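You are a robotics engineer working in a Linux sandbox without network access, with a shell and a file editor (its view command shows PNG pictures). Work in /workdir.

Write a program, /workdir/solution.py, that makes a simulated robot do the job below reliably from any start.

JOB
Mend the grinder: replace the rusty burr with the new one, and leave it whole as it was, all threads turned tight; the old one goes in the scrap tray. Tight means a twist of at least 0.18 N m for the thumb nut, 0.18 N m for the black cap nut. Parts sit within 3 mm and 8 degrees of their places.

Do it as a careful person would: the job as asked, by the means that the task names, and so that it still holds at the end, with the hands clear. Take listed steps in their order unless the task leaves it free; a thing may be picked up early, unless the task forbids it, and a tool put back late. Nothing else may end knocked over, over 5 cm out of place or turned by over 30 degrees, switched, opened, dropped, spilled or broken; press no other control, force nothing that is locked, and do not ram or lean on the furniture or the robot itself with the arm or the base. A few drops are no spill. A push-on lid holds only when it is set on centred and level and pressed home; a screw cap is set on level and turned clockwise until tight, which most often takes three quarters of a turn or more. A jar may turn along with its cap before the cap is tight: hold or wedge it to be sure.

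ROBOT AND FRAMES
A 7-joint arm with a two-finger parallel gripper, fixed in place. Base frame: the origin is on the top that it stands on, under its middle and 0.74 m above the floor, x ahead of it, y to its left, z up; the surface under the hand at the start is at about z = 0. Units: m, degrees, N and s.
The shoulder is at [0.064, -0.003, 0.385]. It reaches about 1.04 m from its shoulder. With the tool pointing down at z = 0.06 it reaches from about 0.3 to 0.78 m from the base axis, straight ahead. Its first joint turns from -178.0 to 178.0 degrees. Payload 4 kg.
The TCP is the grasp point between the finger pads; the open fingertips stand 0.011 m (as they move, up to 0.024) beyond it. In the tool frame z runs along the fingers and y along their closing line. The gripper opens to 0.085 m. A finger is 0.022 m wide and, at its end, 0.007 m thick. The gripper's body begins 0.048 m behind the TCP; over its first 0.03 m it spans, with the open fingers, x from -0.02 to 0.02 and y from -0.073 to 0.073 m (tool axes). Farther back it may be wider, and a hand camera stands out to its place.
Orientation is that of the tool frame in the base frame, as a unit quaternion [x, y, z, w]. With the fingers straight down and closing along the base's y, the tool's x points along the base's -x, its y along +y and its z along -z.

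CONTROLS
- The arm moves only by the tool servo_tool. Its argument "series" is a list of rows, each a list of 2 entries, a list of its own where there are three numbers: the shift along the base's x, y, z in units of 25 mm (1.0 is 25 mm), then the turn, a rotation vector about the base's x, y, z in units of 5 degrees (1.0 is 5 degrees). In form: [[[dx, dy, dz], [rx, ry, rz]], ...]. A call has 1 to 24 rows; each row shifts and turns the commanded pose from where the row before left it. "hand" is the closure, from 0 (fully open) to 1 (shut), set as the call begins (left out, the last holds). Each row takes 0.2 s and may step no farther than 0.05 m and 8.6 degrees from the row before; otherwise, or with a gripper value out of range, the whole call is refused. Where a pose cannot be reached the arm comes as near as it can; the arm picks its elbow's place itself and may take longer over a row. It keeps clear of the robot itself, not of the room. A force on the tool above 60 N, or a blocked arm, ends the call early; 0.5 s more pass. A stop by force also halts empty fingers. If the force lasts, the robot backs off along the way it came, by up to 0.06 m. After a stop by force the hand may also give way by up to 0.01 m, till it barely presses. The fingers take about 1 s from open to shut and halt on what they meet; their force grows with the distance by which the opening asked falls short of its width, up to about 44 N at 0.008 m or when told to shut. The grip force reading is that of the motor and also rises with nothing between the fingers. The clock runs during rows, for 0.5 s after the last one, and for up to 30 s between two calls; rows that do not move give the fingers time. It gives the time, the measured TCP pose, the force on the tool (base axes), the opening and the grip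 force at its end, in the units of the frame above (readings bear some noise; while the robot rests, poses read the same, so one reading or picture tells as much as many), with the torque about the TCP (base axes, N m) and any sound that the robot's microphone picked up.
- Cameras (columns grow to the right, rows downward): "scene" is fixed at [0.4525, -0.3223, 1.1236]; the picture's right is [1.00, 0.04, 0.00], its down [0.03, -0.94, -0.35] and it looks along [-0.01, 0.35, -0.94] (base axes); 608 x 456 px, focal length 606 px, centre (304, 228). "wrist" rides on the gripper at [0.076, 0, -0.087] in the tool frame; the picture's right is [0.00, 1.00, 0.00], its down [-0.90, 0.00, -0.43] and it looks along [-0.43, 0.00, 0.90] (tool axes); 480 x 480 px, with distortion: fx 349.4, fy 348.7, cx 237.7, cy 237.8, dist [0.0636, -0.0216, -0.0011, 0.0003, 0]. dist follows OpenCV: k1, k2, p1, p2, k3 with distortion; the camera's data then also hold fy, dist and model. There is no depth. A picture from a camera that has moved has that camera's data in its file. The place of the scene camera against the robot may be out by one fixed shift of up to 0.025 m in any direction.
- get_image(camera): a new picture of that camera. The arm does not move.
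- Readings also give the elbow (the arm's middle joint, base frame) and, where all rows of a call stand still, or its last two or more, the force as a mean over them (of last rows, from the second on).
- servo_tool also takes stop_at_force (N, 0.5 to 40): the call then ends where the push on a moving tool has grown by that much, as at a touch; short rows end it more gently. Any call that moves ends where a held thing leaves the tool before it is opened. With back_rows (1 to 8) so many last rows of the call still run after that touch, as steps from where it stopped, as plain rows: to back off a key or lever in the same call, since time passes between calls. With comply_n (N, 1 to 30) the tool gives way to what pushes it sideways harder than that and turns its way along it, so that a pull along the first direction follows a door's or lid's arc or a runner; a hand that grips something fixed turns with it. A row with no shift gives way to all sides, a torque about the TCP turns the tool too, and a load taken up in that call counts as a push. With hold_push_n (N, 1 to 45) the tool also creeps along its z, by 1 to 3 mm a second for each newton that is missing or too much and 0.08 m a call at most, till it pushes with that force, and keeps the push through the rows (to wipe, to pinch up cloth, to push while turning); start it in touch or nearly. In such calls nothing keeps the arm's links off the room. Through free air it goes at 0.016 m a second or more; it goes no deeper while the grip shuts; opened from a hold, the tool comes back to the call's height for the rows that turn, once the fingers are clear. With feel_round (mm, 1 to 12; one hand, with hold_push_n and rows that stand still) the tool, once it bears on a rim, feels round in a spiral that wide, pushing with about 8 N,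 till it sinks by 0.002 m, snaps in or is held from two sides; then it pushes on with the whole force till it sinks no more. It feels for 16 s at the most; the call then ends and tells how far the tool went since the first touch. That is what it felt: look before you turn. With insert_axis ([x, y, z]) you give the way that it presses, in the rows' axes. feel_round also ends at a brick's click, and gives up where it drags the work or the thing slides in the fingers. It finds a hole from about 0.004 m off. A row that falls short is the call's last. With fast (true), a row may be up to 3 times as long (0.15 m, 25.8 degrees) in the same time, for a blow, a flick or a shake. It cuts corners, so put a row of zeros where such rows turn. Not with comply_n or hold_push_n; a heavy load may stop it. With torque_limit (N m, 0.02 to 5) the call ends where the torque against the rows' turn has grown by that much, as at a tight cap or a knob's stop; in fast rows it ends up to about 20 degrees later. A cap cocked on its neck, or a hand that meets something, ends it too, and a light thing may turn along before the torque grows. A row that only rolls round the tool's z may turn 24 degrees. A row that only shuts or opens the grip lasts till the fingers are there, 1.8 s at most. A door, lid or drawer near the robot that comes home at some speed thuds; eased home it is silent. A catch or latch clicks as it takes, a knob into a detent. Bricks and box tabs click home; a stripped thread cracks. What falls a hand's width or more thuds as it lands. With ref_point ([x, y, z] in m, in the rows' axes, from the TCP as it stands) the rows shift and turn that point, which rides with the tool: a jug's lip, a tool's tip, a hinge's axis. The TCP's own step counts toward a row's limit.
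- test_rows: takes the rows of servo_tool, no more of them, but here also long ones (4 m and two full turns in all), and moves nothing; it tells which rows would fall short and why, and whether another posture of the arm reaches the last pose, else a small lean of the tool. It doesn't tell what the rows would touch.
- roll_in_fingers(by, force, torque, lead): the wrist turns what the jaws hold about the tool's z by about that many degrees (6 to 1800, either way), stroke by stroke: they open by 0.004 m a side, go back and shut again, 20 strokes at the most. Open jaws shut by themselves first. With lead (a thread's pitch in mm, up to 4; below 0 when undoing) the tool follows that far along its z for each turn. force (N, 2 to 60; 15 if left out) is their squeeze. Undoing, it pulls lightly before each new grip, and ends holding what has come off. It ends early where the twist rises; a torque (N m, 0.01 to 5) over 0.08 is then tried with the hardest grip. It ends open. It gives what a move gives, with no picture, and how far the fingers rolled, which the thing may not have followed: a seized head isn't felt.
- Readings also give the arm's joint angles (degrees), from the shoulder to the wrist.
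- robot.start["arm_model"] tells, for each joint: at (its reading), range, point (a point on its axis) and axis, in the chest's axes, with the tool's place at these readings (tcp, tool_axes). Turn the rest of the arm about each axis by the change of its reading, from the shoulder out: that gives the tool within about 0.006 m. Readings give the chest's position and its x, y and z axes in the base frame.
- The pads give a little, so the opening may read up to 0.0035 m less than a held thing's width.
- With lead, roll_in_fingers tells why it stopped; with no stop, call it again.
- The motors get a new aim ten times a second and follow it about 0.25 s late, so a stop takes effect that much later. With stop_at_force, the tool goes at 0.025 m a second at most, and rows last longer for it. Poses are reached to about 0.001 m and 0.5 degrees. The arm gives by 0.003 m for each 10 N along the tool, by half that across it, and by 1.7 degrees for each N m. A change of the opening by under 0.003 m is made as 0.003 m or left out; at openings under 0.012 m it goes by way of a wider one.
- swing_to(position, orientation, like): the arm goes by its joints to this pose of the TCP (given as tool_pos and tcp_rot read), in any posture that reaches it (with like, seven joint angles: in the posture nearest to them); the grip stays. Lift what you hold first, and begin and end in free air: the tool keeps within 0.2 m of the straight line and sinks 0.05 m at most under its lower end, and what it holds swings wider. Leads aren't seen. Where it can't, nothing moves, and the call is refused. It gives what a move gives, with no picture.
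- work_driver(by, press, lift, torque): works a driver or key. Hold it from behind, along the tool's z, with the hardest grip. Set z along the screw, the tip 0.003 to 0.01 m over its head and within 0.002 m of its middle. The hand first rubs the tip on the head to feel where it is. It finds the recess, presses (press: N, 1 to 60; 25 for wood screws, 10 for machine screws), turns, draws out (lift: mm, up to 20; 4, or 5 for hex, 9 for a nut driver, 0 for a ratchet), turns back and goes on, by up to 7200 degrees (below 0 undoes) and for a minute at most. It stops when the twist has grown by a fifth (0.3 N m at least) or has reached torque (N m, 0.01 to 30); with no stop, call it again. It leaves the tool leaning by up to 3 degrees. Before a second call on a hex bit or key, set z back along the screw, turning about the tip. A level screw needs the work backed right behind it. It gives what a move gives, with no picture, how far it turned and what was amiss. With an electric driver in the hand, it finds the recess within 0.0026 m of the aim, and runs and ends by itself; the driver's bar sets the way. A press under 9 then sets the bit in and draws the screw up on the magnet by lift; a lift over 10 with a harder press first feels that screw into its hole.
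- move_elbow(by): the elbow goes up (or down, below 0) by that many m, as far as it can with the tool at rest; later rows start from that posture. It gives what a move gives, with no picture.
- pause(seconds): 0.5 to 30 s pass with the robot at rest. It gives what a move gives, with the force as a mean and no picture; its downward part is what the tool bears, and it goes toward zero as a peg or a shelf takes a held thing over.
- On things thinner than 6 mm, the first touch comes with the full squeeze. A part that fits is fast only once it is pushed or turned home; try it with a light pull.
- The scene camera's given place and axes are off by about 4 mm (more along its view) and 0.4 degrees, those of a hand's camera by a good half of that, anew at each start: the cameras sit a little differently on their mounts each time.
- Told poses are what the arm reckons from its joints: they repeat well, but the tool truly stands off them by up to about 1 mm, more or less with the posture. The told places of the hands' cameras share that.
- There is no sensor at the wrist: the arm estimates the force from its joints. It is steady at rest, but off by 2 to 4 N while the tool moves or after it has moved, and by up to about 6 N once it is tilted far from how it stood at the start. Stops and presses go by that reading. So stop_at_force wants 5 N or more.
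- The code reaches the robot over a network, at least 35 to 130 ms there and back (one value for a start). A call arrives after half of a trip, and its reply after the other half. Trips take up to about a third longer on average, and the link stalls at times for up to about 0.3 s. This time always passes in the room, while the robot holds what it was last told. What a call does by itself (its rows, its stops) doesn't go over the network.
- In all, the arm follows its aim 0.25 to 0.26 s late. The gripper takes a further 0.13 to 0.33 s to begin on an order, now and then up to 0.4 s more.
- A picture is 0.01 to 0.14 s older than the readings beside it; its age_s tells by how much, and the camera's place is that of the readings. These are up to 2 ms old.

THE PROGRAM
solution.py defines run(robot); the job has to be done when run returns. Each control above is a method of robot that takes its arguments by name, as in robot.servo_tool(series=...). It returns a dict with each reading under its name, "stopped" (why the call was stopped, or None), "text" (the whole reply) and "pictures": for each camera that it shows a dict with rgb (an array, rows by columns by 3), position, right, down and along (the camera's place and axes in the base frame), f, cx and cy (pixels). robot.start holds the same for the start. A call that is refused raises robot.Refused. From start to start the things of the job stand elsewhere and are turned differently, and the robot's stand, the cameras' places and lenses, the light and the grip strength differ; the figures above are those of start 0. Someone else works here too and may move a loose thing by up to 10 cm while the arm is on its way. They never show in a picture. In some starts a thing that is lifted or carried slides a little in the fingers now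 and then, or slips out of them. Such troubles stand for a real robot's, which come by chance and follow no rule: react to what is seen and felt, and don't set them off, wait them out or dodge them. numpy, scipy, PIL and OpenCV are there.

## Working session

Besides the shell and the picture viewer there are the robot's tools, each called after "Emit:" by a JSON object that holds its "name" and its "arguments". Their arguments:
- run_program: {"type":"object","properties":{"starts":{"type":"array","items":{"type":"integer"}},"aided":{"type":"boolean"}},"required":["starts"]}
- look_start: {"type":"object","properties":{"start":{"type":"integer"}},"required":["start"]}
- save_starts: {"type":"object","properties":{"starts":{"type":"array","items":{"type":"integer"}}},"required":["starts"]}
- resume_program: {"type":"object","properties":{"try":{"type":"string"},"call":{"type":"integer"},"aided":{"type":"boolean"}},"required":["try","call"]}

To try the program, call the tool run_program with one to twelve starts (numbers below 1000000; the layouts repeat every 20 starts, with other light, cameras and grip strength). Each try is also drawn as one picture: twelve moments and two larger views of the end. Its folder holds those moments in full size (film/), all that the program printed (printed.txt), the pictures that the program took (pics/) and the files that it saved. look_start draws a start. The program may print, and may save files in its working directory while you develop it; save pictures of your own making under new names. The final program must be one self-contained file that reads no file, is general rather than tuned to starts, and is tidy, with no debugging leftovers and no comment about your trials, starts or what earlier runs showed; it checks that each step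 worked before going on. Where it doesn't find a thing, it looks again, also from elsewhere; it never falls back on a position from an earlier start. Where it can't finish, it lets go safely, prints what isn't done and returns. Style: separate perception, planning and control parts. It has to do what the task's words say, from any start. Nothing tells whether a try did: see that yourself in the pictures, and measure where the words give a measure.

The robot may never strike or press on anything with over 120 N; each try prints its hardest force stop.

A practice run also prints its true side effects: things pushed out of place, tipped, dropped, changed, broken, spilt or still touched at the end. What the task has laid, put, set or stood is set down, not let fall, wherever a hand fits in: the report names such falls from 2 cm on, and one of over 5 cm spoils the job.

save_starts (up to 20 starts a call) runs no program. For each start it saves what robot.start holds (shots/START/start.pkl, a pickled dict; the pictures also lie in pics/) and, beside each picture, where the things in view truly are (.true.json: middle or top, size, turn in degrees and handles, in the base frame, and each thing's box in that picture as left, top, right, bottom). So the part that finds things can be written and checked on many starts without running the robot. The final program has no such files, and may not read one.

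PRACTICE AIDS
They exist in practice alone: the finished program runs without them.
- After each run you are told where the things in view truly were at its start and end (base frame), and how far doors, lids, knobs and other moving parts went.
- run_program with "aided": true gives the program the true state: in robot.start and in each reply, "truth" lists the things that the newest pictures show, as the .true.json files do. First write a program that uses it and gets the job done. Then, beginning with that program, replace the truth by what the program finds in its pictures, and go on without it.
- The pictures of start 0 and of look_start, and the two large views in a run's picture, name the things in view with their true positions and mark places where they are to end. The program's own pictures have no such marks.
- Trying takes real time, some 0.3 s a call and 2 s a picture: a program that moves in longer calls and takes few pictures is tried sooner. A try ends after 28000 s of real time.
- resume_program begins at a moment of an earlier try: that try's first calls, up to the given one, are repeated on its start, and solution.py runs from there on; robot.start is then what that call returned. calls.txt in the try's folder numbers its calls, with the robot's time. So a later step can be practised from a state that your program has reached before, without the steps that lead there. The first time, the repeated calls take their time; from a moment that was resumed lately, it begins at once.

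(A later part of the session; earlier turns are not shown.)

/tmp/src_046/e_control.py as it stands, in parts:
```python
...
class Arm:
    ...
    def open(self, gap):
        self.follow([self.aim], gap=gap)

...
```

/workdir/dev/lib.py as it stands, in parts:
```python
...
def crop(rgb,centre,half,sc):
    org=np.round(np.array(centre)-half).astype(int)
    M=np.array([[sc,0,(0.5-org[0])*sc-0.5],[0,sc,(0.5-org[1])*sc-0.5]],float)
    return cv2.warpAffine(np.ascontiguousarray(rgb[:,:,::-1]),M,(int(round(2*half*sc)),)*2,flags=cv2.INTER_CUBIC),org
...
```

```bash
cd /workdir; python - <<'E'
from PIL import Image, ImageDraw
import glob
fs=sorted(glob.glob('runs/046_start201/pics/*_scene.png'))
W=Image.new('RGB',(4*400,3*330))
for i,f in enumerate(fs):
    im=Image.open(f).crop((260,170,460,335)).resize((400,330),Image.LANCZOS)
    ImageDraw.Draw(im).text((3,3),f.split('/')[-1],fill='white')
    W.paste(im,((i%4)*400,(i//4)*330))
W.save('/tmp/m201.png')
E
```

```text
(no output)
```

View /tmp/m201.png

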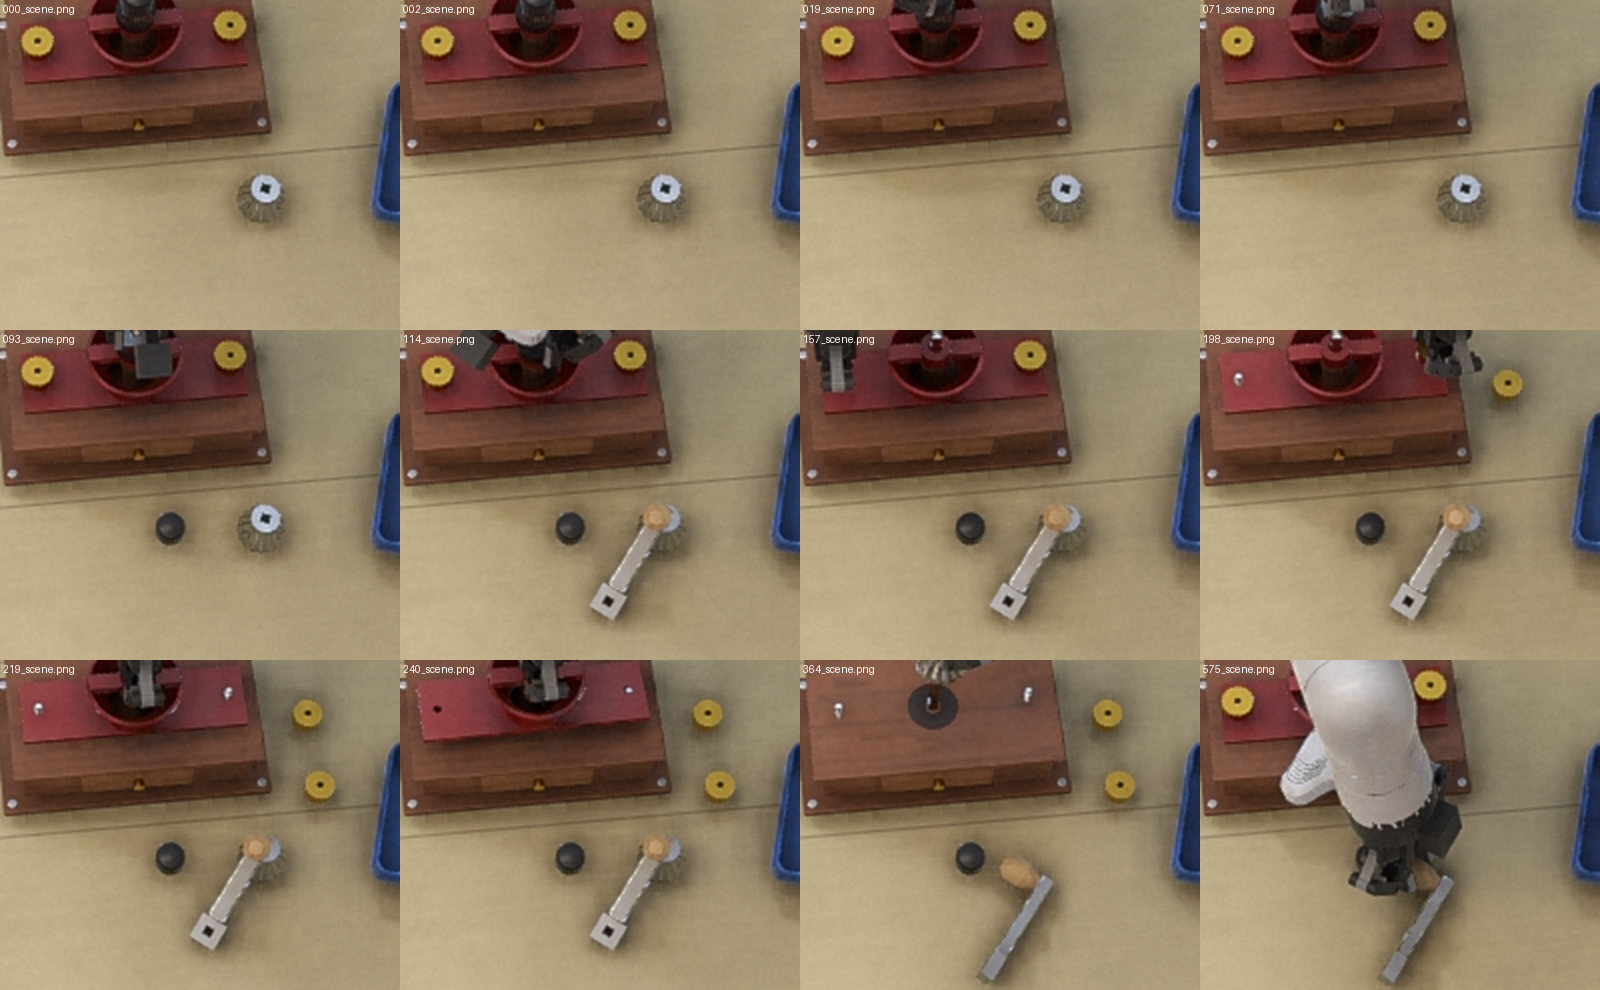

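```bash
cd /workdir; cat src/e_control.py
```

```text
# ======================================================================================
# Control
# ======================================================================================

MOST_TRIES, MOST_STROKES = 8, 20
PULL = 0.003        # a nut that follows a pull this long is not on its thread
SNUG = 0.3          # N m: the twist at which a stroke ends
FIRM = 0.7          # N m: the most for the last turn of a nut
SEAT_PLAY = 0.007   # a part that catches on its post stands higher over its seat than this


class Trouble(Exception):
    """A step went wrong and may be tried again."""


class Stuck(Exception):
    """The job cannot be finished."""


class Arm:
    """Motions of the hand. `aim` is the commanded pose, in the frame that the hand's camera reports."""

    def __init__(self, robot):
        self.robot, self.reading = robot, robot.start
        self.offset = np.zeros(3)
        self.aim = self.measured()
        self.loaded = False

    @property
    def gap(self):
        return self.reading['finger_gap']

    @property
    def height(self):
        return self.measured()[2, 3]

    @property
    def flipped(self):
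        """Whether a steep lean has left the wrist bent the other way."""
        twist, bend = self.reading['joint angles'][4:6]
        return abs(twist) > 100 or bend < -20

    def measured(self):
        rotation = Rotation.from_quat(self.reading['tcp_rot']).as_rotvec(degrees=True)
        return shift(*(self.reading['tool_pos'] + self.offset)) @ turn(*rotation)

    def settle_on(self, tool):
        """Take over the pose that came with a picture; it is steadier than the readings."""
        self.offset += 0.3 * (tool[:3, 3] - self.measured()[:3, 3])
        self.aim = tool

    def _rows(self, poses):
        return [[((end - start)[:3, 3] / 0.025).round(5).tolist(), (turn_between(start, end) / 5).round(5).tolist()]
                for start, end in zip([self.aim] + poses, poses)]

    def follow(self, poses, gap=None, **options):
        """Go through the poses, one a row. False if something stopped the arm early."""
        if gap is not None:
            options['hand'] = float(np.clip(1 - gap / FULL_GAP, 0, 1))
            self.loaded = self.loaded and gap == 0
        for first in range(0, len(poses), 24):
            batch = poses[first:first + 24]
            self.reading = self.robot.servo_tool(series=self._rows(batch), **options)
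            stopped = bool(self.reading['stopped']) or 'out of reach' in self.reading['text']
            self.aim = self.measured() if stopped or 'hold_push_n' in options else batch[-1]
            if self.loaded and (self.gap < 0.006 or 'left the tool' in str(self.reading['stopped'])):
                self.loaded = False
                raise Trouble('it slipped out of the fingers')
            if stopped:
                return False
        return True

    def move(self, goal, step=0.02, force=None):
        """Go straight to a pose; with `force`, only as far as a touch. False if it stopped early."""
        start = self.aim
        way, turning = (goal - start)[:3, 3], turn_between(start, goal)
        count = math.ceil(max(np.linalg.norm(way) / step, np.linalg.norm(turning) / 6, 1))

        def along(share):
            return placed_at(turn(*share * turning) @ start, start[:3, 3] + share * way)

        poses = [along(share) for share in np.linspace(0, 1, count + 1)[1:]]
        if self.follow(poses + [goal], **({'stop_at_force': force} if force else {})):
            return True
        if "row's line" in str(self.reading['stopped']):
            self.aim = along((self.aim - start)[:3, 3] @ way / max(way @ way, 1e-9))
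        return False

    def rise(self, by, **options):
        return self.move(shift(z=by) @ self.aim, **options)

    def grip(self):
        self.follow([self.aim], gap=0)

    def open(self, gap):
        self.follow([self.aim], gap=gap)

    @staticmethod
    def rolling(start, angle):
        """Poses that roll the hand about its own axis, anticlockwise as seen from above."""
        return [start @ turn(z=-part) for part in np.linspace(0, angle, math.ceil(abs(angle) / 23) + 1)[1:]]

    def reaches(self, poses):
        picked = poses[:-1:len(poses) // 22 + 1] + poses[-1:]
        return 'fall short' not in self.robot.test_rows(series=self._rows(picked))['text']

    def swing_to(self, tool):
        """Go there in the plain posture, with the elbow up."""
        like = [bearing_of(tool[:3, 3]), 20, 0, 90, 0, 70, wrist_angle(tool)]
        try:
            self.reading = self.robot.swing_to(position=tool[:3, 3].tolist(), like=like,
                                               orientation=Rotation.from_matrix(tool[:3, :3]).as_quat().tolist())
        except self.robot.Refused:
            return False
        self.aim = self.measured()
        return True


class Workshop:
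    """What is known of the place, and the moves and looks that keep it up to date."""

    def __init__(self, robot):
        self.robot, self.arm = robot, Arm(robot)
        self.parts = grinder_parts()
        self.new_burr, self.tray = Thing('new burr', NEW_BURR, shift(z=BOARD_TOP)), Thing('scrap tray', TRAY)
        self.grinder = None
        self.table = Table()
        self.wrist_tint = self.scene_tint = None
        self.wrist_error, self.scene_error = np.eye(4), np.eye(4)
        self.failed_leans = []
        self.load = self.held = self.grasp = None       # the thing in the hand, its pose there and how it was taken

    def bodies(self, without=None):
        return [(GRINDER, self.grinder)] + [(thing.kind.shape, thing.pose)
                                            for thing in self.parts + [self.new_burr, self.tray]
                                            if thing is not without and thing.pose is not None]

    def terrain(self, without=None):
        return Terrain(self.table, self.bodies(without), self.table.obstacles(self.grinder))

    def finder(self, thing):
        return Finder(thing.kind, self.grinder, self.bodies(thing))

    def look(self):
        view = View(self.robot.get_image(camera='wrist')['pictures']['wrist'], self.wrist_tint, self.arm.gap)
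        self.arm.settle_on(view.tool)
        view.move_camera(view.pose @ self.wrist_error)
        return view

    def overlook(self):
        view = View(self.robot.get_image(camera='scene')['pictures']['scene'], self.scene_tint)
        view.move_camera(self.scene_error @ view.pose)
        self.table.add_view(view)
        return view

    def look_from(self, point, height, wrist):
        self.travel(viewpoint(point, height, wrist), descend=False)
        view = self.look()
        if self.load:
            view.add_to_hand(self.load.kind.shape, self.held)
        self.table.add_view(view)
        return view

    def route_to(self, goal, gap, terrain):
        gaps = [self.arm.gap] if gap is None else np.linspace(self.arm.gap, gap, 3)
        points = np.vstack([hand_points(gap) for gap in gaps])
        if self.load:
            points = np.vstack([points, apply(self.held, self.load.kind.shape.bulk)])
        return route(terrain, self.arm.aim, goal, points, clearance=0.015 if self.load else 0.025, floor=0.04)

    def first_reached(self, tools, what):
        """The first of these poses that the arm can get to."""
        terrain = self.terrain()
        for number, tool in enumerate(itertools.islice(tools, 30)):
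            failed = any(np.linalg.norm(tool - other) < 0.2 for other in self.failed_leans)
            if not failed and self.arm.reaches(self.route_to(tool, None, terrain) + [tool]):
                return number, tool
        raise Trouble(f'no way to {what}')

    def travel(self, goal, gap=None, descend=True):
        """Go to a pose over everything that is in the way; without `descend`, stay clear above it."""
        arm = self.arm
        if arm.flipped and tilt_of(arm.aim) > 170:
            self._unwind()
        poses = self.route_to(goal, gap, self.terrain())
        start = arm.aim
        if poses[0][2, 3] > start[2, 3] + 0.001 and not arm.move(poses[0], force=20 if self.load else None):
            if self.load:
                arm.move(start, step=0.004, force=10)
                arm.open(self.grasp.gap)
            raise Trouble('the hand was held back as it rose')
        if not arm.follow(poses + poses[-1:], gap):
            self.failed_leans += [goal] if tilt_of(goal) < 160 else []
            passed = np.argmin([np.linalg.norm(pose - arm.aim) for pose in poses])
            arm.move(poses[max(0, passed - 4)])
            raise Trouble('the arm stopped on its way')
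        if descend and poses[-1][2, 3] > goal[2, 3] + 0.001 and not arm.move(goal, force=10):
            raise Trouble('the hand met something on its way down')

    def _unwind(self):
        """Swing back to the plain posture, high above everything."""
        arm = self.arm
        arm.rise(max(0.0, 0.33 - arm.height), force=20)
        arm.swing_to(viewpoint(arm.aim[:3, 3], 0.38, 0))

    # Finding things

    def survey(self):
        """Measure the grinder and the errors of both cameras, map the table and find the loose things."""
        scenes, rough = self._spot_grinder()
        views = [self.look()]
        ring = apply(rough, circle(0.17, 0.0, sides=100))
        views[0].balance_on(ring[views[0].lookup(~views[0].hand_mask, ring)])
        self.wrist_tint = views[0].tint
        close = spot_grinder(views[0])
        rough = rough if close is None else close
        for wrist in (-120, 0, 120):
            self.arm.move(viewpoint(rough[:3, 3], 0.24, (wrist + wrist_angle(self.arm.aim)) / 2), step=0.04)
            self.arm.move(viewpoint(rough[:3, 3], 0.24, wrist), step=0.04)
            views.append(self.look())
        match, self.wrist_error = measure_grinder(views, rough, self.parts)
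        if match.score < 0.35:
            raise Trouble('the pictures do not show a whole grinder')
        self.grinder = match.pose
        for part in self.parts:
            part.pose = part.last = self.grinder @ part.seat
        self.table.add_body(GRINDER, self.grinder)
        for view in views:
            view.move_camera(view.pose @ self.wrist_error)
            self.table.add_view(view)
        for scene in scenes:
            scene.balance_on(ring)
            self.scene_tint, seen = scene.tint, spot_grinder(scene)
            if seen is not None:
                self.scene_error = shift(*(self.grinder - seen)[:3, 3])
        for scene in scenes:
            scene.move_camera(self.scene_error @ scene.pose)
            self.table.add_view(scene)
        views = [self.overlook()] + scenes
        for thing in (self.tray, self.new_burr):
            self.find(thing, views)

    def _spot_grinder(self):
        """Find the grinder roughly, with the arm moved about if need be, and go high above it."""
        arm, scenes = self.arm, []
        for bearing in (None, 0, 45, -45, 90, -90):
            arm.move(placed_at(arm.aim, [*arm.aim[:2, 3], 0.42]), step=0.04)
            if bearing is not None:
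                arm.swing_to(viewpoint(apply(shift(*ARM_AXIS) @ turn(z=bearing), [0.5, 0, 0]), 0.42, 0))
            scenes.append(View(self.robot.get_image(camera='scene')['pictures']['scene']))
            rough = spot_grinder(scenes[-1])
            if rough is None:
                rough = spot_grinder(self.look())
            if rough is not None and any(arm.swing_to(viewpoint(rough[:3, 3], z, 0)) for z in (0.42, 0.38, 0.34)):
                arm.move(viewpoint(rough[:3, 3], 0.32, 0), step=0.04)
                return scenes, rough
        raise Stuck('the grinder was not found')

    def find(self, thing, views=()):
        """Search for a thing: in these pictures, round the hand and where it last was, then all over the table."""
        thing.pose, shape, tried = None, thing.kind.shape, []
        for views in itertools.chain([views], self._search_views()):
            finder = self.finder(thing)
            candidates, fresh = [match for view in views for match in finder.candidates(view)], 0
            if views and thing.last is not None:
                candidates.append(Match(thing.last, 0.15))
            for match in ranked(candidates):
                place = apply(match.pose, shape.centre)
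                if match.score < 0.12 or fresh == 2 or not (within_sight(place) and self.table.bears(shape, place)):
                    continue
                if all(np.linalg.norm(place - other) > 0.02 for other in tried):
                    tried.append(place)
                    fresh += 1
                    if self._inspect(thing, match.pose):
                        return
        raise Stuck(f'the {thing.name} was not found')

    def _search_views(self):
        start = self.arm.aim[:3, 3].copy()
        yield [self.look_from(start, 0.25, float(np.clip(wrist_angle(self.arm.aim), -120, 120)))]
        yield [self.look_from(start, 0.3, wrist) for wrist in (-120, 0, 120)] + [self.overlook()]
        places = self.table.points[::30, ::30][self.table.top()[::30, ::30]]
        for place in sorted(filter(within_sight, places), key=lambda place: np.linalg.norm(place - start)):
            self.arm.rise(max(0.0, 0.3 - self.arm.height))
            yield [self.look_from(place, 0.3, 0)]

    def _inspect(self, thing, guess):
        """Look closely from two sides, in doubt from four, and note the thing's pose if it is there."""
        shape = thing.kind.shape
        place = apply(guess, shape.centre)
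        height = apply(guess, shape.corners)[:, 2].max() + 0.06 + 0.6 * np.ptp(shape.corners, axis=0).max()
        views = []
        for angle in (55, 135):
            side = math.copysign(angle, wrist_angle(self.arm.aim))
            views += [self.look_from(place, height, wrist) for wrist in (side, -side)]
            match = self.finder(thing).identify(views, guess)
            if abs(match.score - thing.kind.sure) > DOUBT:
                break
        disproved = sum(alike(match.pose, pose, 0.005, 181) for pose in thing.empty_places) > 1
        if match.score >= thing.kind.sure and not disproved:
            self.note(thing, match.pose)
        return thing.pose is not None

    def confirm(self, thing, view, rigour=0.75):
        """Check in one close picture that a thing is about where it should be, and note just where."""
        finder = self.finder(thing)
        if finder.hidden(view, thing.pose):
            return
        if self.on_post(thing):
            match = finder.follow([view], thing.pose, ON_POST, placed_at(view.tool, thing.pose[:3, 3]))
        else:
            match = finder.track([view], thing.pose)
        thing.pose = None
        if match.score < rigour * thing.kind.sure:
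            raise Trouble('it is not where it was expected')
        self.note(thing, match.pose)

    def note(self, thing, pose):
        """Record a pose, less the small tilts and heights that only come from the fit."""
        thing.pose = pose = thing.kind.plainest(pose, thing.last)
< truncated lines 323-407 >
...s, 'tip it back')[1], gap=0)
        self.arm.move(shift(*way) @ self.arm.aim, step=0.005, force=12)
        self.arm.rise(0.06)
        self.arm.open(0.045)
        self.find(thing)

    def _choose_grasp(self, thing):
        """The best grasp in reach. Where loose parts leave no room for any, the fingers may nudge them."""
        heading = heading_of(self.arm.aim)
        options = (grasps(thing, self.grinder, self.terrain(thing), heading)
                   or grasps(thing, self.grinder, Terrain(self.table, [(GRINDER, self.grinder)]), heading))
        try:
            return options[self.first_reached((grasp.tool for grasp in options), 'take it')[0]]
        except Trouble:
            thing.pose = None
            raise

    def check_hold(self):
        """Look at the thing in the fingers and note its pose there. Returns how far it has slid."""
        view, shape, finder = self.look(), self.load.kind.shape, self.finder(self.load)
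        pads = view.tool @ shift(z=0.015)
        match = finder.either_way_up([view], finder.follow([view], view.tool @ self.held, IN_FINGERS, pads))
        if match.score < 0.75 * self.load.kind.sure:
            return math.inf
        before, self.held = self.held, inverse(view.tool) @ match.pose
        return np.linalg.norm(apply(self.held, shape.corners) - apply(before, shape.corners), axis=1).mean()

    def park(self):
        """Set what is held down on a free place of the table, upright if the grasp allows."""
        scene, terrain = self.overlook(), self.terrain()
        places = free_places(terrain, scene, self.arm.aim[:3, 3])
        tools = parking_poses(self.load, self.held, self.grasp, places, self.grinder, terrain)
        self.set_down(self.first_reached(tools, 'a free place')[1], 0.0)

    def set_down(self, tool, level):
        arm, thing = self.arm, self.load
        self.travel(shift(z=0.04) @ tool, descend=False)
        self.check_hold()
        pose = tool @ self.held
        if not self.grasp.regrasps and not level and tilt_of(pose) < 40:
            pose = tilted(pose, thing.kind.shape.centre, 0)
        tool = resting(thing.kind.shape, pose, level) @ inverse(self.held)
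        arm.move(placed_at(tool, [*tool[:2, 3], arm.aim[2, 3]]))
        if arm.move(shift(z=0.008) @ tool, force=8) and arm.rise(-0.022, step=0.001, force=6):
            raise Trouble('it touched nothing when it was lowered')
        self.let_go(resting(thing.kind.shape, arm.aim @ self.held, level))

    def let_go(self, pose):
        """Open the fingers, draw back and see that the thing stays in that pose, or how it has settled."""
        arm, thing = self.arm, self.load
        self.load, thing.pose, thing.last = None, pose, pose
        arm.open(self.grasp.gap)
        arm.move(arm.aim @ shift(z=-0.05), step=0.01)
        if self.grasp.regrasps:
            self.find(thing)
        else:
            self.confirm(thing, self.look())

    # Threads and posts

    def _unscrew(self, nut, gap):
        """Turn anticlockwise, stroke by stroke, till the nut follows a light pull."""
        arm, upright = self.arm, self.arm.aim
        rise = STROKE / 360 * THREAD_PITCH
        for stroke in range(MOST_STROKES):
            start = shift(z=stroke * rise) @ upright @ turn(z=wrist_angle(upright) + STROKE / 2)
            self._wind_to(start, gap)
            low = arm.height
            poses = [start] + arm.rolling(start, STROKE)
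            if not arm.follow(poses + [shift(z=rise + PULL) @ poses[-1]] * 3, gap=0) or arm.gap < 0.008:
                break
            if arm.height - low > rise + PULL / 2:
                if arm.rise(0.008, step=0.002, force=8):
                    return
        nut.pose = None
        arm.open(gap)
        arm.rise(0.04)
        raise Trouble('it does not come off its thread')

    def _wind_to(self, start, gap):
        """With open fingers, go to the pose at which the next stroke starts."""
        arm = self.arm
        level = start @ turn(z=wrist_angle(start) - wrist_angle(arm.aim))
        if not arm.follow([arm.aim, level] + arm.rolling(level, wrist_angle(start) - wrist_angle(level)), gap):
            raise Trouble('the open fingers caught on something')

    def line_up(self, part):
        """Hold the part just above its post. Returns the hand's pose with the part in its seat."""
        arm = self.arm
        post = STUD_TOP if part.kind is THUMB_NUT else SPINDLE_TOP
        above = shift(z=post + 0.005 - part.seat[2, 3])
        tools = [above @ tool for tool in seated_poses(part, self.grinder, self.held)]
        self.travel(self.first_reached(tools, 'its seat')[1], descend=False)
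        slid = self.check_hold()
        crooked = tilt_of(tool_pose([0, 0, 0], 0) @ self.held)
        if slid > 0.003 or crooked > 8:
            raise Trouble('it has slid in the fingers')
        foot = apply(above @ self.grinder @ part.seat, [0, 0, 0])
        for _ in range(3):
            tool = min(seated_poses(part, self.grinder, self.held),
                       key=lambda tool: abs(wrap(heading_of(tool) - heading_of(arm.aim))))
            if crooked < 4 or part.threaded:
                tool = tool_pose([0, 0, 0], heading_of(tool))
            hover = shift(*(foot - apply(tool @ self.held, [0, 0, 0]))) @ tool
            if np.linalg.norm((hover - arm.aim)[:3, 3] * [1, 1, 0.2]) < 0.0005:
                break
            arm.move(hover, step=0.005, force=8)
            self.look()
        return inverse(above) @ placed_at(arm.aim, [*arm.aim[:2, 3], hover[2, 3]])

    def slide_on(self, part, seated):
        """Lower the part down its post; where it catches, feel for the way on."""
        arm, above = self.arm, self.arm.aim
        for attempt in range(5):
            arm.move(placed_at(arm.aim, [*arm.aim[:2, 3], seated[2, 3] - SEAT_PLAY]), step=0.002, force=6)
            if arm.height < seated[2, 3] + SEAT_PLAY:
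                return
            if attempt % 2 and part.kind.symmetry:
                poses = [arm.aim @ turn(z=angle) for angle in (0, 2, 4, 6, 4, 2, 0, -2, -4, -6, -4, -2, 0)]
                arm.follow(poses, hold_push_n=6)
            else:
                arm.follow([arm.aim] * 2, hold_push_n=8, feel_round=3)
        arm.move(placed_at(arm.aim, [*arm.aim[:2, 3], above[2, 3]]), force=20)
        raise Trouble('it does not go down to its seat')

    def screw_on(self, nut, seated):
        """Start the nut on its thread and turn it clockwise till it is tight."""
        self._start_thread(seated)
        self.load, nut.last = None, self.grinder @ nut.seat
        self._turn_down(nut, seated[2, 3])
        self.load = nut

    def _turn_down(self, nut, lowest):
        """The torque reading is noisy, so the nut has to refuse three strokes in a row and then gets a firm turn."""
        arm, start = self.arm, nut_pose(nut, self.grinder, STROKE / 2)
        start[2, 3], refusals = arm.aim[2, 3], 0
        for _ in range(MOST_STROKES):
            self._wind_to(start, nut.kind.gap)
            stopped = not arm.follow([start] + arm.rolling(start, -STROKE), gap=0, torque_limit=SNUG)
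            if arm.gap < 0.008:
                raise Trouble('it has fallen off its thread')
            turned = (wrist_angle(start) - wrist_angle(arm.aim) + 20) % 360 - 20
            refusals = refusals + 1 if stopped and turned < 45 else 0
            if refusals == 3:
                arm.follow(arm.rolling(arm.aim, -45), torque_limit=FIRM)
                nut.tight = True
                return
            start = shift(z=-min(turned / 360 * THREAD_PITCH, max(0.0, start[2, 3] - lowest))) @ start
        raise Trouble(f'the {nut.name} does not come tight')

    def _start_thread(self, seated):
        """Press the nut on its post and turn it, till it holds against a light pull."""
        arm, above = self.arm, self.arm.aim
        for attempt in range(5):
            arm.move(placed_at(arm.aim, [*arm.aim[:2, 3], seated[2, 3]]), step=0.001, force=6)
            if attempt > 1:
                arm.follow([arm.aim] * 2, hold_push_n=8, feel_round=3)
            if arm.height < seated[2, 3] + 0.0015:
                break
            pressed = shift(z=-0.002) @ arm.aim
            arm.follow([pressed] + arm.rolling(pressed, STROKE / 2 - wrist_angle(pressed)))
            arm.follow(arm.rolling(arm.aim, -STROKE), torque_limit=SNUG)
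            low = placed_at(arm.aim, [*arm.aim[:2, 3], arm.height])
            arm.follow([shift(z=PULL) @ low] * 3)
            if arm.height - low[2, 3] < PULL / 2:
                arm.move(low)
                return
        arm.move(placed_at(arm.aim, [*arm.aim[:2, 3], above[2, 3]]), force=20)
        raise Trouble('it does not take the thread')

    def straighten(self, crank, nut):
        """The cap nut drags the crank round within its play. Ease the nut, centre the knob and tighten again."""
        arm, wide = self.arm, CRANK.width + 0.032
        crank.pose = self.grinder @ crank.seat
        on_knob = self.first_reached(knob_poses(crank, wide, self.terrain()), 'its knob')[1]
        if nut.tight:
            self._close_on(nut_pose(nut, self.grinder, -90), nut.kind.gap)
            nut.tight = False
            arm.follow(arm.rolling(arm.aim, 180))
        self._close_on(on_knob, wide)
        self._close_on(nut_pose(nut, self.grinder, 90), nut.kind.gap)
        self._turn_down(nut, arm.aim[2, 3])
        arm.open(nut.kind.gap)
        arm.rise(0.04)

    def _close_on(self, tool, gap):
        """Open the fingers, come down round a part that stays on the grinder and grip it."""
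        arm = self.arm
        arm.open(gap)
        self.travel(shift(z=0.04) @ tool)
        if not arm.move(tool, force=8):
            raise Trouble('the fingers met something before they were round it')
        arm.grip()
        if arm.gap < 0.016:
            raise Trouble('the fingers did not close on it')

    def recover(self):
        """After trouble: set the load down for a fresh look, or let what has fallen come to rest."""
        arm, thing = self.arm, self.load
        if thing and arm.loaded and arm.gap > 0.006:
            self.park()
            thing.pose = None
        else:
            if thing:
                self.load, thing.last = None, arm.aim @ self.held
            arm.open(max(arm.gap, 0.045))
            self.robot.pause(seconds=2)
        if arm.flipped:
            self._unwind()


class Repair:
    """The job: take the grinder apart, change the burr and put it together again."""

    def __init__(self, robot):
        self.shop = shop = Workshop(robot)
        *outer, rusty = shop.parts
        cap_nut, crank = outer[:2]
        self.steps = ([('find the grinder, the tray and the new burr', shop.survey)]
                      + [(f'take off the {part.name}', partial(self.take_off, part)) for part in outer]
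                      + [('put the rusty burr in the scrap tray', partial(self.scrap, rusty))]
                      + [(f'fit the {part.name}', partial(self.fit, part)) for part in [shop.new_burr] + outer[::-1]]
                      + [('straighten the crank', partial(shop.straighten, crank, cap_nut)),
                         ('check the grinder and draw the hand clear', partial(self.check, outer))])

    def run(self):
        for number, (name, step) in enumerate(self.steps):
            try:
                self._persist(name, step)
            except Stuck as reason:
                print(f'Stopped: {reason}. Not done: ' + '; '.join(name for name, _ in self.steps[number:]) + '.')
                self._withdraw()
                return
        print('Done: the burr is changed, the threads are tight and the old burr is in the tray.')

    def _persist(self, name, step):
        for attempt in range(MOST_TRIES):
            try:
                if attempt:
                    self.shop.recover()
                return step()
            except (Trouble, self.shop.robot.Refused) as trouble:
                print(f'Trouble while trying to {name}: {trouble}.')
        raise Stuck(f'could not {name}')

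    def _withdraw(self):
        shop, arm = self.shop, self.shop.arm
        with contextlib.suppress(Trouble, Stuck, shop.robot.Refused):
            if shop.load:
                shop.park()
        with contextlib.suppress(Trouble, shop.robot.Refused):
            if arm.loaded:
                arm.rise(-arm.height, step=0.004, force=6)
            arm.open(max(arm.gap, 0.045))
            arm.rise(max(0.0, 0.33 - arm.height), force=20)

    def take_off(self, part):
        shop = self.shop
        if shop.load is not part and part.pose is None:
            shop.find(part)
        if shop.load is part or shop.on_grinder(part):
            shop.pick(part)
            shop.park()

    def scrap(self, burr):
        shop, tray = self.shop, self.shop.tray
        if shop.load is not burr and burr.pose is None:
            shop.find(burr)
        if shop.load is burr or not shop.in_tray(burr):
            shop.pick(burr)
            self._see_tray()
            tools = tray_poses(burr.kind.shape, shop.held, shop.grasp.gap, tray.pose, shop.terrain())
            shop.set_down(shop.first_reached(tools, 'the tray')[1], TRAY_FLOOR)
        self._see_tray()
        if not shop.in_tray(burr):
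            raise Trouble('it is not in the tray')

    def _see_tray(self):
        shop, tray = self.shop, self.shop.tray
        if tray.pose is not None:
            view = shop.look_from(tray.pose[:3, 3], 0.16, 0)
            with contextlib.suppress(Trouble):
                return shop.confirm(tray, view)
        shop.find(tray)

    def fit(self, part):
        shop = self.shop
        if shop.load is not part and part.pose is None:
            shop.find(part)
        if shop.seated(part) and (part.tight or not part.threaded):
            return
        shop.pick(part)
        for _ in range(4):
            if shop.grasp.regrasps:
                shop.park()
                shop.pick(part)
        if shop.grasp.regrasps:
            raise Trouble('it could not be stood upright')
        seated = shop.line_up(part)
        (shop.screw_on if part.threaded else shop.slide_on)(part, seated)
        shop.let_go(shop.grinder @ part.seat)
        if not shop.seated(part):
            raise Trouble('it is not in its seat')

    def check(self, parts):
        shop = self.shop
        views = [shop.look_from(shop.grinder[:3, 3], 0.24, wrist) for wrist in (-120, 0, 120)]
        shop.travel(viewpoint(shop.grinder[:3, 3], 0.33, 0), gap=FULL_GAP)
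        for part in parts:
            seat, finder = shop.grinder @ part.seat, shop.finder(part)
            match = best(finder.refine(views, seat @ turn(z=yaw), ON_POST, seat) for yaw in (-4, 0, 4))
            shop.note(part, match.pose)
            if match.score < part.kind.sure / 2 or not shop.seated(part) or (part.threaded and not part.tight):
                raise Stuck(f'the {part.name} is not tight in its seat')


def run(robot):
    Repair(robot).run()
```

```bash
cd /workdir; cat src/d_planning.py; sed -n 320,410p src/e_control.py
```

```text
# ======================================================================================
# Planning
# ======================================================================================

MAP_REACH, FINE_CELL, COARSE_CELL = 0.9, 0.002, 0.006
UNSEEN_SLOPE, UNSEEN_HEIGHT = 2.5, 0.3
SHOULDER, WRIST_LENGTH, WRIST_RANGE = np.array([*ARM_AXIS, 0.385]), 0.31, (0.25, 0.725)
SWEEP = 105         # the arm works within this bearing to either side
STROKE = 300
PITCHES = (-38, -27, -15, 0, 15, 32, 43, 55)
SELF_RIGHTING = 20  # a part that is set down at this tilt drops on to its foot


def cells(points, cell):
    """Rows and columns of a map that is centred on the arm."""
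    index = np.floor((points[:, :2] - ARM_AXIS + MAP_REACH) / cell).astype(int)
    return tuple(index.clip(0, round(2 * MAP_REACH / cell) - 1).T)


class Table:
    """The places that pictures have shown to be bare table, or where a known thing has stood."""

    def __init__(self):
        steps = (np.arange(round(2 * MAP_REACH / COARSE_CELL)) + 0.5) * COARSE_CELL - MAP_REACH
        x, y = np.meshgrid(steps + ARM_AXIS[0], steps + ARM_AXIS[1], indexing='ij')
        self.points = np.dstack([x, y, np.zeros_like(x)])
        self.seen = np.zeros(x.shape, bool)

    def add_view(self, view):
        self.seen |= view.lookup(opened(view.mask('table'), 2), self.points.reshape(-1, 3)).reshape(self.seen.shape)

    def add_body(self, shape, pose):
        foot = np.zeros(self.seen.shape, bool)
        foot[cells(apply(pose, shape.bulk), COARSE_CELL)] = True
        self.seen |= ndimage.binary_fill_holes(grown(foot, 3))

    def top(self):
        return max(blobs(~opened(~self.seen, 2)), key=lambda blob: blob[1])[0]

    def bears(self, shape, place):
        """Whether a thing could stand there: on the top, or in a gap of it that the thing itself would hide."""
        reach = round((np.abs(shape.corners - shape.centre).max() + 0.02) / COARSE_CELL)
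        return not grown(~grown(self.top(), reach), reach + 1)[cells(place[None], COARSE_CELL)][0]

    def obstacles(self, grinder):
        """Heights to allow for large unknown things within the table's outline, such as the leaflet.

        Their sides may be sheer. They count as low only beside the grinder, where the hand has to work.
        """
        top, outline = self.top(), np.zeros(self.seen.shape, np.uint8)
        cv2.fillConvexPoly(outline, cv2.convexHull(cv2.findNonZero(top.astype(np.uint8))), 1)
        beside = np.abs(apply(inverse(grinder), self.points)[..., :2]) - BOARD_HALF
        heights = np.minimum(np.linalg.norm(beside.clip(min=0), axis=2) * UNSEEN_SLOPE, UNSEEN_HEIGHT)
        return heights * grown(opened(~top, 12) & ~grown(outline == 0, 4), 4)


class Terrain:
    """A height map of the known bodies and of obstacles. Where the table has not been seen, it rises steeply."""

    def __init__(self, table, bodies, obstacles=0.0):
        self.table, top = table, table.top()
        size = (round(2 * MAP_REACH / FINE_CELL),) * 2
        heights = np.zeros(size, np.float32)
        solids = [apply(pose, solid.corners) for shape, pose in bodies for solid in shape.solids]
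        for corners in sorted(solids, key=lambda corners: corners[:, 2].max()):
            outline = cv2.convexHull(np.column_stack(cells(corners, FINE_CELL)[::-1]).astype(np.int32))
            cv2.fillConvexPoly(heights, outline, float(corners[:, 2].max()))
        self.to_edge = ndimage.distance_transform_edt(top) * COARSE_CELL
        self.to_body = ndimage.distance_transform_edt(cv2.resize(heights, top.shape) <= 0) * COARSE_CELL
        self.to_obstacle = ndimage.distance_transform_edt(obstacles * ~top <= 0) * COARSE_CELL
        unseen = np.minimum(ndimage.distance_transform_edt(~top) * COARSE_CELL * UNSEEN_SLOPE, UNSEEN_HEIGHT)
        heights = np.maximum(heights, cv2.resize(np.maximum(unseen, obstacles).astype(np.float32), size))
        self.heights = {margin: cv2.dilate(heights, disc(round(margin / FINE_CELL))) for margin in (0.0, 0.006, 0.014)}

    def headroom(self, points, margin):
        """How far the points stay above everything that is within `margin` of them, seen from above."""
        return float((points[:, 2] - self.heights[margin][cells(points, FINE_CELL)]).min())

    def admits(self, tool, gap, margin):
        """Whether the open hand fits there. Walls are not mapped, so a leaning wrist has to stay over the table."""
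        wrist = apply(tool, [[0, 0, -WRIST_LENGTH]])
        if not within_reach(tool) or (tilt_of(tool) < 160 and self.to_edge[cells(wrist, COARSE_CELL)][0] < 0.07):
            return False
        return self.headroom(apply(tool, hand_points(gap)), margin) > -0.002


def within_reach(tool):
    """A hand that leans steeply needs its wrist well out from the base, or the elbow drops."""
    wrist, nearest = apply(tool, [0, 0, -WRIST_LENGTH]), 0.2 if tilt_of(tool) > 160 else 0.33
    return (WRIST_RANGE[0] < np.linalg.norm(wrist - SHOULDER) < WRIST_RANGE[1] and radius_of(wrist) > nearest
            and abs(bearing_of(wrist)) < SWEEP and abs(wrist_angle(tool)) < 160)


def within_sight(point):
    """Whether the hand can come near enough for a close look."""
    return 0.15 < radius_of(point) < MAP_REACH and abs(bearing_of(point)) < SWEEP + 10


def viewpoint(point, height, wrist):
    """The hand above a point, or as near to it as the arm comes."""
    farthest = math.sqrt(0.71 ** 2 - (height + WRIST_LENGTH - SHOULDER[2]) ** 2)
    bearing, radius = np.clip(bearing_of(point), -SWEEP, SWEEP), np.clip(radius_of(point), 0.3, farthest)
    return tool_pose(apply(shift(*ARM_AXIS) @ turn(z=bearing), [radius, 0, height]), bearing + wrist)


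def route(terrain, start, goal, points, clearance, floor):
    """Poses from above `start` to above `goal`, round the arm's base and over what is in the way.

    The hand travels upright and leans only at the two ends. The points, given in the tool's
    frame, keep `clearance` from all bodies and `floor` from the table.
    """
    ends = np.array([[bearing_of(tool[:3, 3]), radius_of(tool[:3, 3]), wrist_angle(tool),
                      *turn_between(turn(x=180), turn(z=-heading_of(tool)) @ tool)] for tool in (start, goal)])
    stations = [ends[0], *(ends * [1, 1, 1, 0, 0, 0] if np.abs(ends[:, 3:]).max() > 20 else []), ends[1]]
    samples = [ends[0]]
    for here, there in zip(stations, stations[1:]):
        swept, stretched, rolled, *leaning = there - here
        length = math.hypot(math.radians(swept) * ends[:, 1].max(), stretched)
        count = max(length / 0.02, (abs(swept + rolled) + np.linalg.norm(leaning)) / 8,
                    abs(goal[2, 3] - start[2, 3]) / 0.03 / (len(stations) - 1), 1)
        samples += list(np.linspace(here, there, math.ceil(count) + 1)[1:])
    poses, lowest = [], []
    for bearing, radius, wrist, *lean in samples:
        poses.append(shift(*ARM_AXIS) @ turn(z=bearing) @ shift(radius) @ turn(z=wrist) @ turn(*lean) @ turn(x=180))
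        swept_points = apply(poses[-1], points)
        lowest.append(max(clearance - terrain.headroom(swept_points, 0.014), floor - swept_points[:, 2].min()))
    rows = np.arange(len(poses))
    lowest = (np.array(lowest) - 0.03 * np.abs(rows - rows[:, None])).max(axis=1)
    direct = np.linspace(max(start[2, 3], lowest[0]), max(goal[2, 3], lowest[-1]), len(poses))
    return [shift(z=height) @ pose for height, pose in zip(np.maximum(lowest, direct), poses)]


@dataclass
class Grasp:
    tool: np.ndarray
    handle: tuple       # the point of the thing that the fingers centre
    width: float        # of the thing there
    gap: float          # of the open fingers
    regrasps: int       # how often it has yet to be set down till it is held along its axis, as for fitting it
    next_pitch: float   # of the hand when it sets the thing down again
    cost: float


def square_grasps(thing, grinder):
    """Grasps along the axis. The hopper and the crank should go back the way round that they were."""
    kind = thing.kind
    for heading in kind.headings:
        tool = tool_pose([0, 0, kind.grip], heading)
        same_way = kind.symmetry < 180 or within_reach(grinder @ thing.seat @ tool)
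        if same_way or kind.symmetry == 180:
            cost = 0.5 * (not same_way) + 0.5 * (kind is CRANK and heading > 0)
            yield Grasp(thing.pose @ tool, (0, 0, 0), kind.width, kind.gap, 0, 0, cost)


def stretched_grasps(thing, square):
    """These square grasps leaning towards the arm, to fetch a thing that an upright hand does not reach."""
    handle = (0, 0, thing.kind.grip - 0.014)
    pivot = shift(*apply(thing.pose, handle)) @ turn(z=bearing_of(thing.pose[:3, 3]))
    for grasp, lean in itertools.product(square, (7, 14, 21)):
        tool = pivot @ turn(y=-lean) @ inverse(pivot) @ grasp.tool
        pitch = math.degrees(math.asin(tool[2, 0]))
        yield replace(grasp, tool=tool, handle=handle, regrasps=1, next_pitch=pitch, cost=grasp.cost + 1 + lean / 50)


def fingertips_at(thing, handle, width, heading, pitch, lift=0.002):
    """The hand with its fingertips round a point of the thing, but `lift` above what that lies on."""
    tool = tool_pose(apply(thing.pose, handle), heading, pitch) @ shift(z=-0.018)
    foot, tips = apply(thing.pose, thing.kind.shape.corners), apply(tool, fingers(width).corners)
    return shift(z=max(0.0, foot[:, 2].min() + lift - tips[:, 2].min())) @ tool


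def slanted_grasps(thing):
    """Grasps with the fingertips from which a pitch of the hand stands the thing up, or helps towards that."""
    kind, axis = thing.kind, thing.pose[:3, 2]
    if abs(axis[2]) > 0.9:
        ways = [(heading, kind.handle, kind.width, True) for heading in range(0, 360, 15)]
    else:
        towards = math.degrees(math.atan2(axis[1], axis[0]))
        middle, length = (*kind.handle[:2], kind.shape.centre[2]), 2 * kind.shape.centre[2]
        ways = [(towards + side, kind.handle, kind.width, True) for side in (0, 180)]
        ways += [(towards + side, middle, length, False) for side in (-90, 90)]
    for heading, handle, width, across_axis in ways:
        lean = math.degrees(math.atan2(axis @ turn(z=heading)[:3, 0], axis[2]))
        stands = 2 if abs(axis[2] + 1) < 0.3 else 1
        outcomes = [(0, stands + 1)]
        if across_axis:
            outcomes.append((math.copysign(np.clip(abs(lean) - SELF_RIGHTING, 0, 70), lean), stands))
        for pitch in PITCHES:
            tool = fingertips_at(thing, handle, width, heading, pitch)
            for change, regrasps in outcomes:
                if PITCHES[0] - 1 <= pitch + change <= PITCHES[-1] + 1:
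                    steepest = max(abs(pitch), abs(pitch + change))
                    yield Grasp(tool, handle, width, width + 0.016, regrasps, pitch + change, regrasps + steepest / 200)


def loose_grasps(thing):
    """Grasps from any side, which only serve to fetch the thing out of a tight place."""
    for heading in range(0, 360, 10):
        axes = inverse(thing.pose) @ shift(*apply(thing.pose, thing.kind.handle)) @ turn(z=heading)
        x, y, _ = apply(inverse(axes), thing.kind.shape.points).T
        across = y[np.abs(x) < 0.013]
        handle, width = apply(axes, [0, (across.min() + across.max()) / 2, 0]), np.ptp(across)
        for pitch, lift in itertools.product(PITCHES if width < 0.06 else (), (0.002, 0.011)):
            tool = fingertips_at(thing, handle, width, heading, pitch, lift)
            yield Grasp(tool, handle, 0.018, width + 0.012, 3, pitch, 3 + abs(pitch) / 200 + 20 * lift + 10 * width)


def grasps(thing, grinder, terrain, heading):
    """The grasps that leave the open hand clear, the best first. `heading` is the hand's present one."""
    found = list(square_grasps(thing, grinder)) if tilt_of(thing.pose) < 40 else []
    found += list(slanted_grasps(thing) if thing.kind.handle else stretched_grasps(thing, found))
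    found = [grasp for grasp in found if terrain.admits(grasp.tool, grasp.gap, 0.0)]
    if thing.kind.handle and (thing.failed_grasps or not found):
        found += [grasp for grasp in loose_grasps(thing) if terrain.admits(grasp.tool, grasp.gap, 0.0)]
    for grasp in found:
        grasp.cost += 1.5 * sum(alike(grasp.tool, tool, 0.01, 20) for tool in thing.failed_grasps)
        grasp.cost += 0.4 * (not terrain.admits(grasp.tool, grasp.gap, 0.006))
        grasp.cost += (abs(wrist_angle(grasp.tool)) + abs(wrap(heading_of(grasp.tool) - heading))) / 1500
    return sorted(found, key=lambda grasp: grasp.cost)


def tipping_pushes(thing, terrain):
    """The way to push a long thing that has rolled over, and poses of the shut hand to start from."""
    corners, across = apply(thing.pose, thing.kind.shape.corners), unit(np.cross(thing.pose[:3, 1], UP))
    way = -across * math.copysign(1, across @ thing.pose[:3, 2])
    start, heading = corners[corners[:, 2].argmax()] + 0.012 * UP - 0.028 * way, math.degrees(math.atan2(*way[1::-1]))
    tools = [tool_pose(start, heading + side) for side in (0, 180, 90, -90)]
    return 0.065 * way, [tool for tool in tools if terrain.admits(tool, 0.0, 0.0)]


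def standing_at(shape, held, orientation, place, level):
    """The hand's pose with that orientation in which the thing held rests over a place."""
    thing = orientation @ held
    thing = shift(*(place[:2] - apply(thing, shape.centre)[:2])) @ thing
    return resting(shape, thing, level) @ inverse(held)


def free_places(terrain, scene, near):
    """Points of the bare table, the best first: close by, in easy reach and away from edges and obstacles."""
    places = terrain.table.points[::3, ::3].reshape(-1, 3)
    to_edge, to_body, to_obstacle = (room[cells(places, COARSE_CELL)]
                                     for room in (terrain.to_edge, terrain.to_body, terrain.to_obstacle))
    radius = radius_of(places)
    cost = (np.linalg.norm(places[:, :2] - near[:2], axis=1) + 3 * np.maximum(0, 0.11 - to_edge)
            + 3 * np.maximum(0, np.abs(radius - 0.48) - 0.11) + 1.5 * np.maximum(0, 0.18 - to_obstacle)
            + 0.15 * ~scene.lookup(opened(scene.mask('table'), 10), places))
    usable = (np.minimum(to_edge, to_body) > 0.03) & (np.abs(radius - 0.5) < 0.2)
    return places[usable][np.argsort(cost[usable])]


def parking_poses(thing, held, grasp, places, grinder, terrain):
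    """Poses of the hand for setting a thing down so that it can be taken again, and by a better grasp if need be."""
    shape, orientation = thing.kind.shape, tool_pose([0, 0, 0], 0, grasp.next_pitch)

    def improves(pose):
        after = grasps(replace(thing, pose=thing.kind.settled(pose)), grinder, terrain, 0)
        return after and after[0].regrasps < grasp.regrasps

    for room, improve in ((0.035, grasp.regrasps > 0), (0.015, False)):
        for place in places[:600:6] if improve else places:
            for wrist in sorted(range(-120, 121, 30 if improve else 15), key=abs):
                tool = standing_at(shape, held, turn(z=bearing_of(place) + wrist) @ orientation, place, 0.0)
                outline = cells(apply(tool @ held, shape.bulk), COARSE_CELL)
                if min(terrain.to_edge[outline].min(), terrain.to_body[outline].min()) < room:
                    continue
                if terrain.admits(tool, grasp.gap, 0.014) and (not improve or improves(tool @ held)):
                    yield tool
                    break


def tray_poses(shape, held, gap, tray, terrain):
    """Poses of the hand for setting a thing down in the tray; it leans only where it has to."""
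    options = itertools.product((0, 10, -10, 20, -20, 30, 45), np.linspace(-0.03, 0.03, 5),
                                np.linspace(-0.016, 0.016, 3), (0, -45, 45))
    for lean, x, y, wrist in sorted(options, key=lambda option: abs(option[0]) / 200 + math.hypot(*option[1:3])):
        place = apply(tray, [x, y, 0])
        orientation = turn(z=bearing_of(place)) @ turn(y=-lean) @ tool_pose([0, 0, 0], wrist)
        tool = standing_at(shape, held, orientation, place, TRAY_FLOOR)
        if within_reach(shift(z=0.05) @ tool) and terrain.admits(tool, gap, 0.0):
            yield tool


def seated_poses(part, grinder, held):
    """Poses of the hand with the part in its seat, the best first. A nut starts with the wrist wound back."""
    wanted = STROKE / 2 - 10 if part.threaded else 0
    tools = [grinder @ part.seat @ turn(z=yaw) @ inverse(held) for yaw in np.arange(0, 360, part.kind.symmetry or 10)]
    if part.kind.symmetry < 180:
        tools.sort(key=lambda tool: abs(wrist_angle(tool) - wanted))
    return list(filter(within_reach, tools))


def nut_pose(nut, grinder, wrist):
    """The upright hand round a nut that is in its seat."""
    place = apply(grinder @ nut.seat, nut.kind.grip * UP)
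    return tool_pose(place, bearing_of(place) + wrist)


def knob_poses(crank, gap, terrain):
    """Poses of the hand in which closing the fingers brings the crank's knob to its place."""
    tools = [crank.pose @ tool_pose(CRANK.handle + 0.012 * UP, heading) for heading in CRANK.headings]
    return [tool for tool in tools if terrain.admits(tool, gap, 0.0)]
    def note(self, thing, pose):
        """Record a pose, less the small tilts and heights that only come from the fit."""
        thing.pose = pose = thing.kind.plainest(pose, thing.last)
        if tilt_of(pose) < 4:
            pose = tilted(pose, thing.kind.shape.centre, 0)
        if self.on_post(thing):
            seat = self.grinder @ thing.seat
            if self.seated(thing) and (tilt_of(pose) < 4 or thing.kind is not CRANK):
                pose = placed_at(tilted(pose, [0, 0, 0], 0), seat[:3, 3])
            pose = placed_at(pose, [*seat[:2, 3], pose[2, 3]])
        elif abs(apply(pose, thing.kind.shape.corners)[:, 2].min()) < 0.003:
            pose = resting(thing.kind.shape, pose, 0.0)
        self.table.add_body(thing.kind.shape, pose)
        thing.pose = thing.last = pose

    def _from_seat(self, thing):
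        return inverse(self.grinder @ thing.seat) @ thing.pose

    def on_post(self, thing):
        if thing.seat is None or thing.pose is None:
            return False
        off = self._from_seat(thing)
        return np.linalg.norm(off[:2, 3]) < 0.005 and tilt_of(off) < 25 and off[2, 3] > -0.006

    def seated(self, thing):
        """Whether it sits in its place. The crank droops on the spindle till the cap nut clamps it."""
        if not self.on_post(thing):
            return False
        off, droops = self._from_seat(thing), thing.kind is CRANK
        turned = abs(wrap(yaw_of(off), thing.kind.symmetry)) if thing.kind.symmetry else 0
        down = off[2, 3] < (0.004 if thing.threaded else SEAT_PLAY)
        return down and tilt_of(off) < (18 if droops else 8) and turned < 9

    def on_grinder(self, thing):
        points = apply(inverse(self.grinder) @ thing.pose, thing.kind.shape.bulk)
        return bool(((np.abs(points[:, :2]) < BOARD_HALF).all(axis=1) & (points[:, 2] > BOARD_TOP - 0.005)).any())

    def in_tray(self, thing):
        centre = apply(inverse(self.tray.pose) @ thing.pose, thing.kind.shape.centre)
        return bool((np.abs(centre) < [0.055, 0.04, 0.032]).all())

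    # Taking and setting down

    def pick(self, thing):
        """Take the thing from wherever it is; one that is on its thread is unscrewed."""
        if self.load is thing:
            return
        arm = self.arm
        if thing.pose is None:
            self.find(thing)
        if tilt_of(thing.pose) > thing.kind.steepest:
            self._tip_back(thing)
        grasp = self._choose_grasp(thing)
        self.travel(grasp.tool @ shift(z=-0.05), grasp.gap)
        self.confirm(thing, self.look())
        grasp = self._choose_grasp(thing)
        approach = grasp.tool @ shift(z=-0.04)
        if np.linalg.norm(turn_between(arm.aim, approach)) > 20 or abs(grasp.gap - arm.gap) > 0.004:
            self.travel(approach, grasp.gap)
        planned = thing.pose
        try:
            if not (arm.move(approach) and arm.move(grasp.tool, force=8)):
                raise Trouble('the fingers met something before they were round it')
            view = self.look()
            self.confirm(thing, view, rigour=0.35)
            if np.linalg.norm((thing.pose - planned)[:2, 3]) > 0.004:
                raise Trouble('it has moved')
            arm.grip()
            if arm.gap < grasp.width - 0.008:
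                thing.empty_places.append(thing.pose)
                raise Trouble('the fingers did not close on it')
        except Trouble:
            thing.pose = None
            thing.failed_grasps.append(grasp.tool)
            arm.open(grasp.gap)
            arm.move(approach, force=15)
            raise
        held = inverse(view.tool) @ thing.pose
        self.held = shift(y=-apply(held, grasp.handle)[1]) @ held
        thing.tight, thing.failed_grasps, thing.empty_places = False, [], []
        if thing.threaded and self.on_post(thing):
            self._unscrew(thing, grasp.gap)
        self.load, self.grasp, thing.pose, arm.loaded = thing, grasp, None, True

    def _tip_back(self, thing):
        """The fingers cannot right the hopper from its side or the crank from its head; a push at the top does."""
        way, tools = tipping_pushes(thing, self.terrain(thing))
        self.travel(self.first_reached(tools, 'tip it back')[1], gap=0)
        self.arm.move(shift(*way) @ self.arm.aim, step=0.005, force=12)
        self.arm.rise(0.06)
        self.arm.open(0.045)
```

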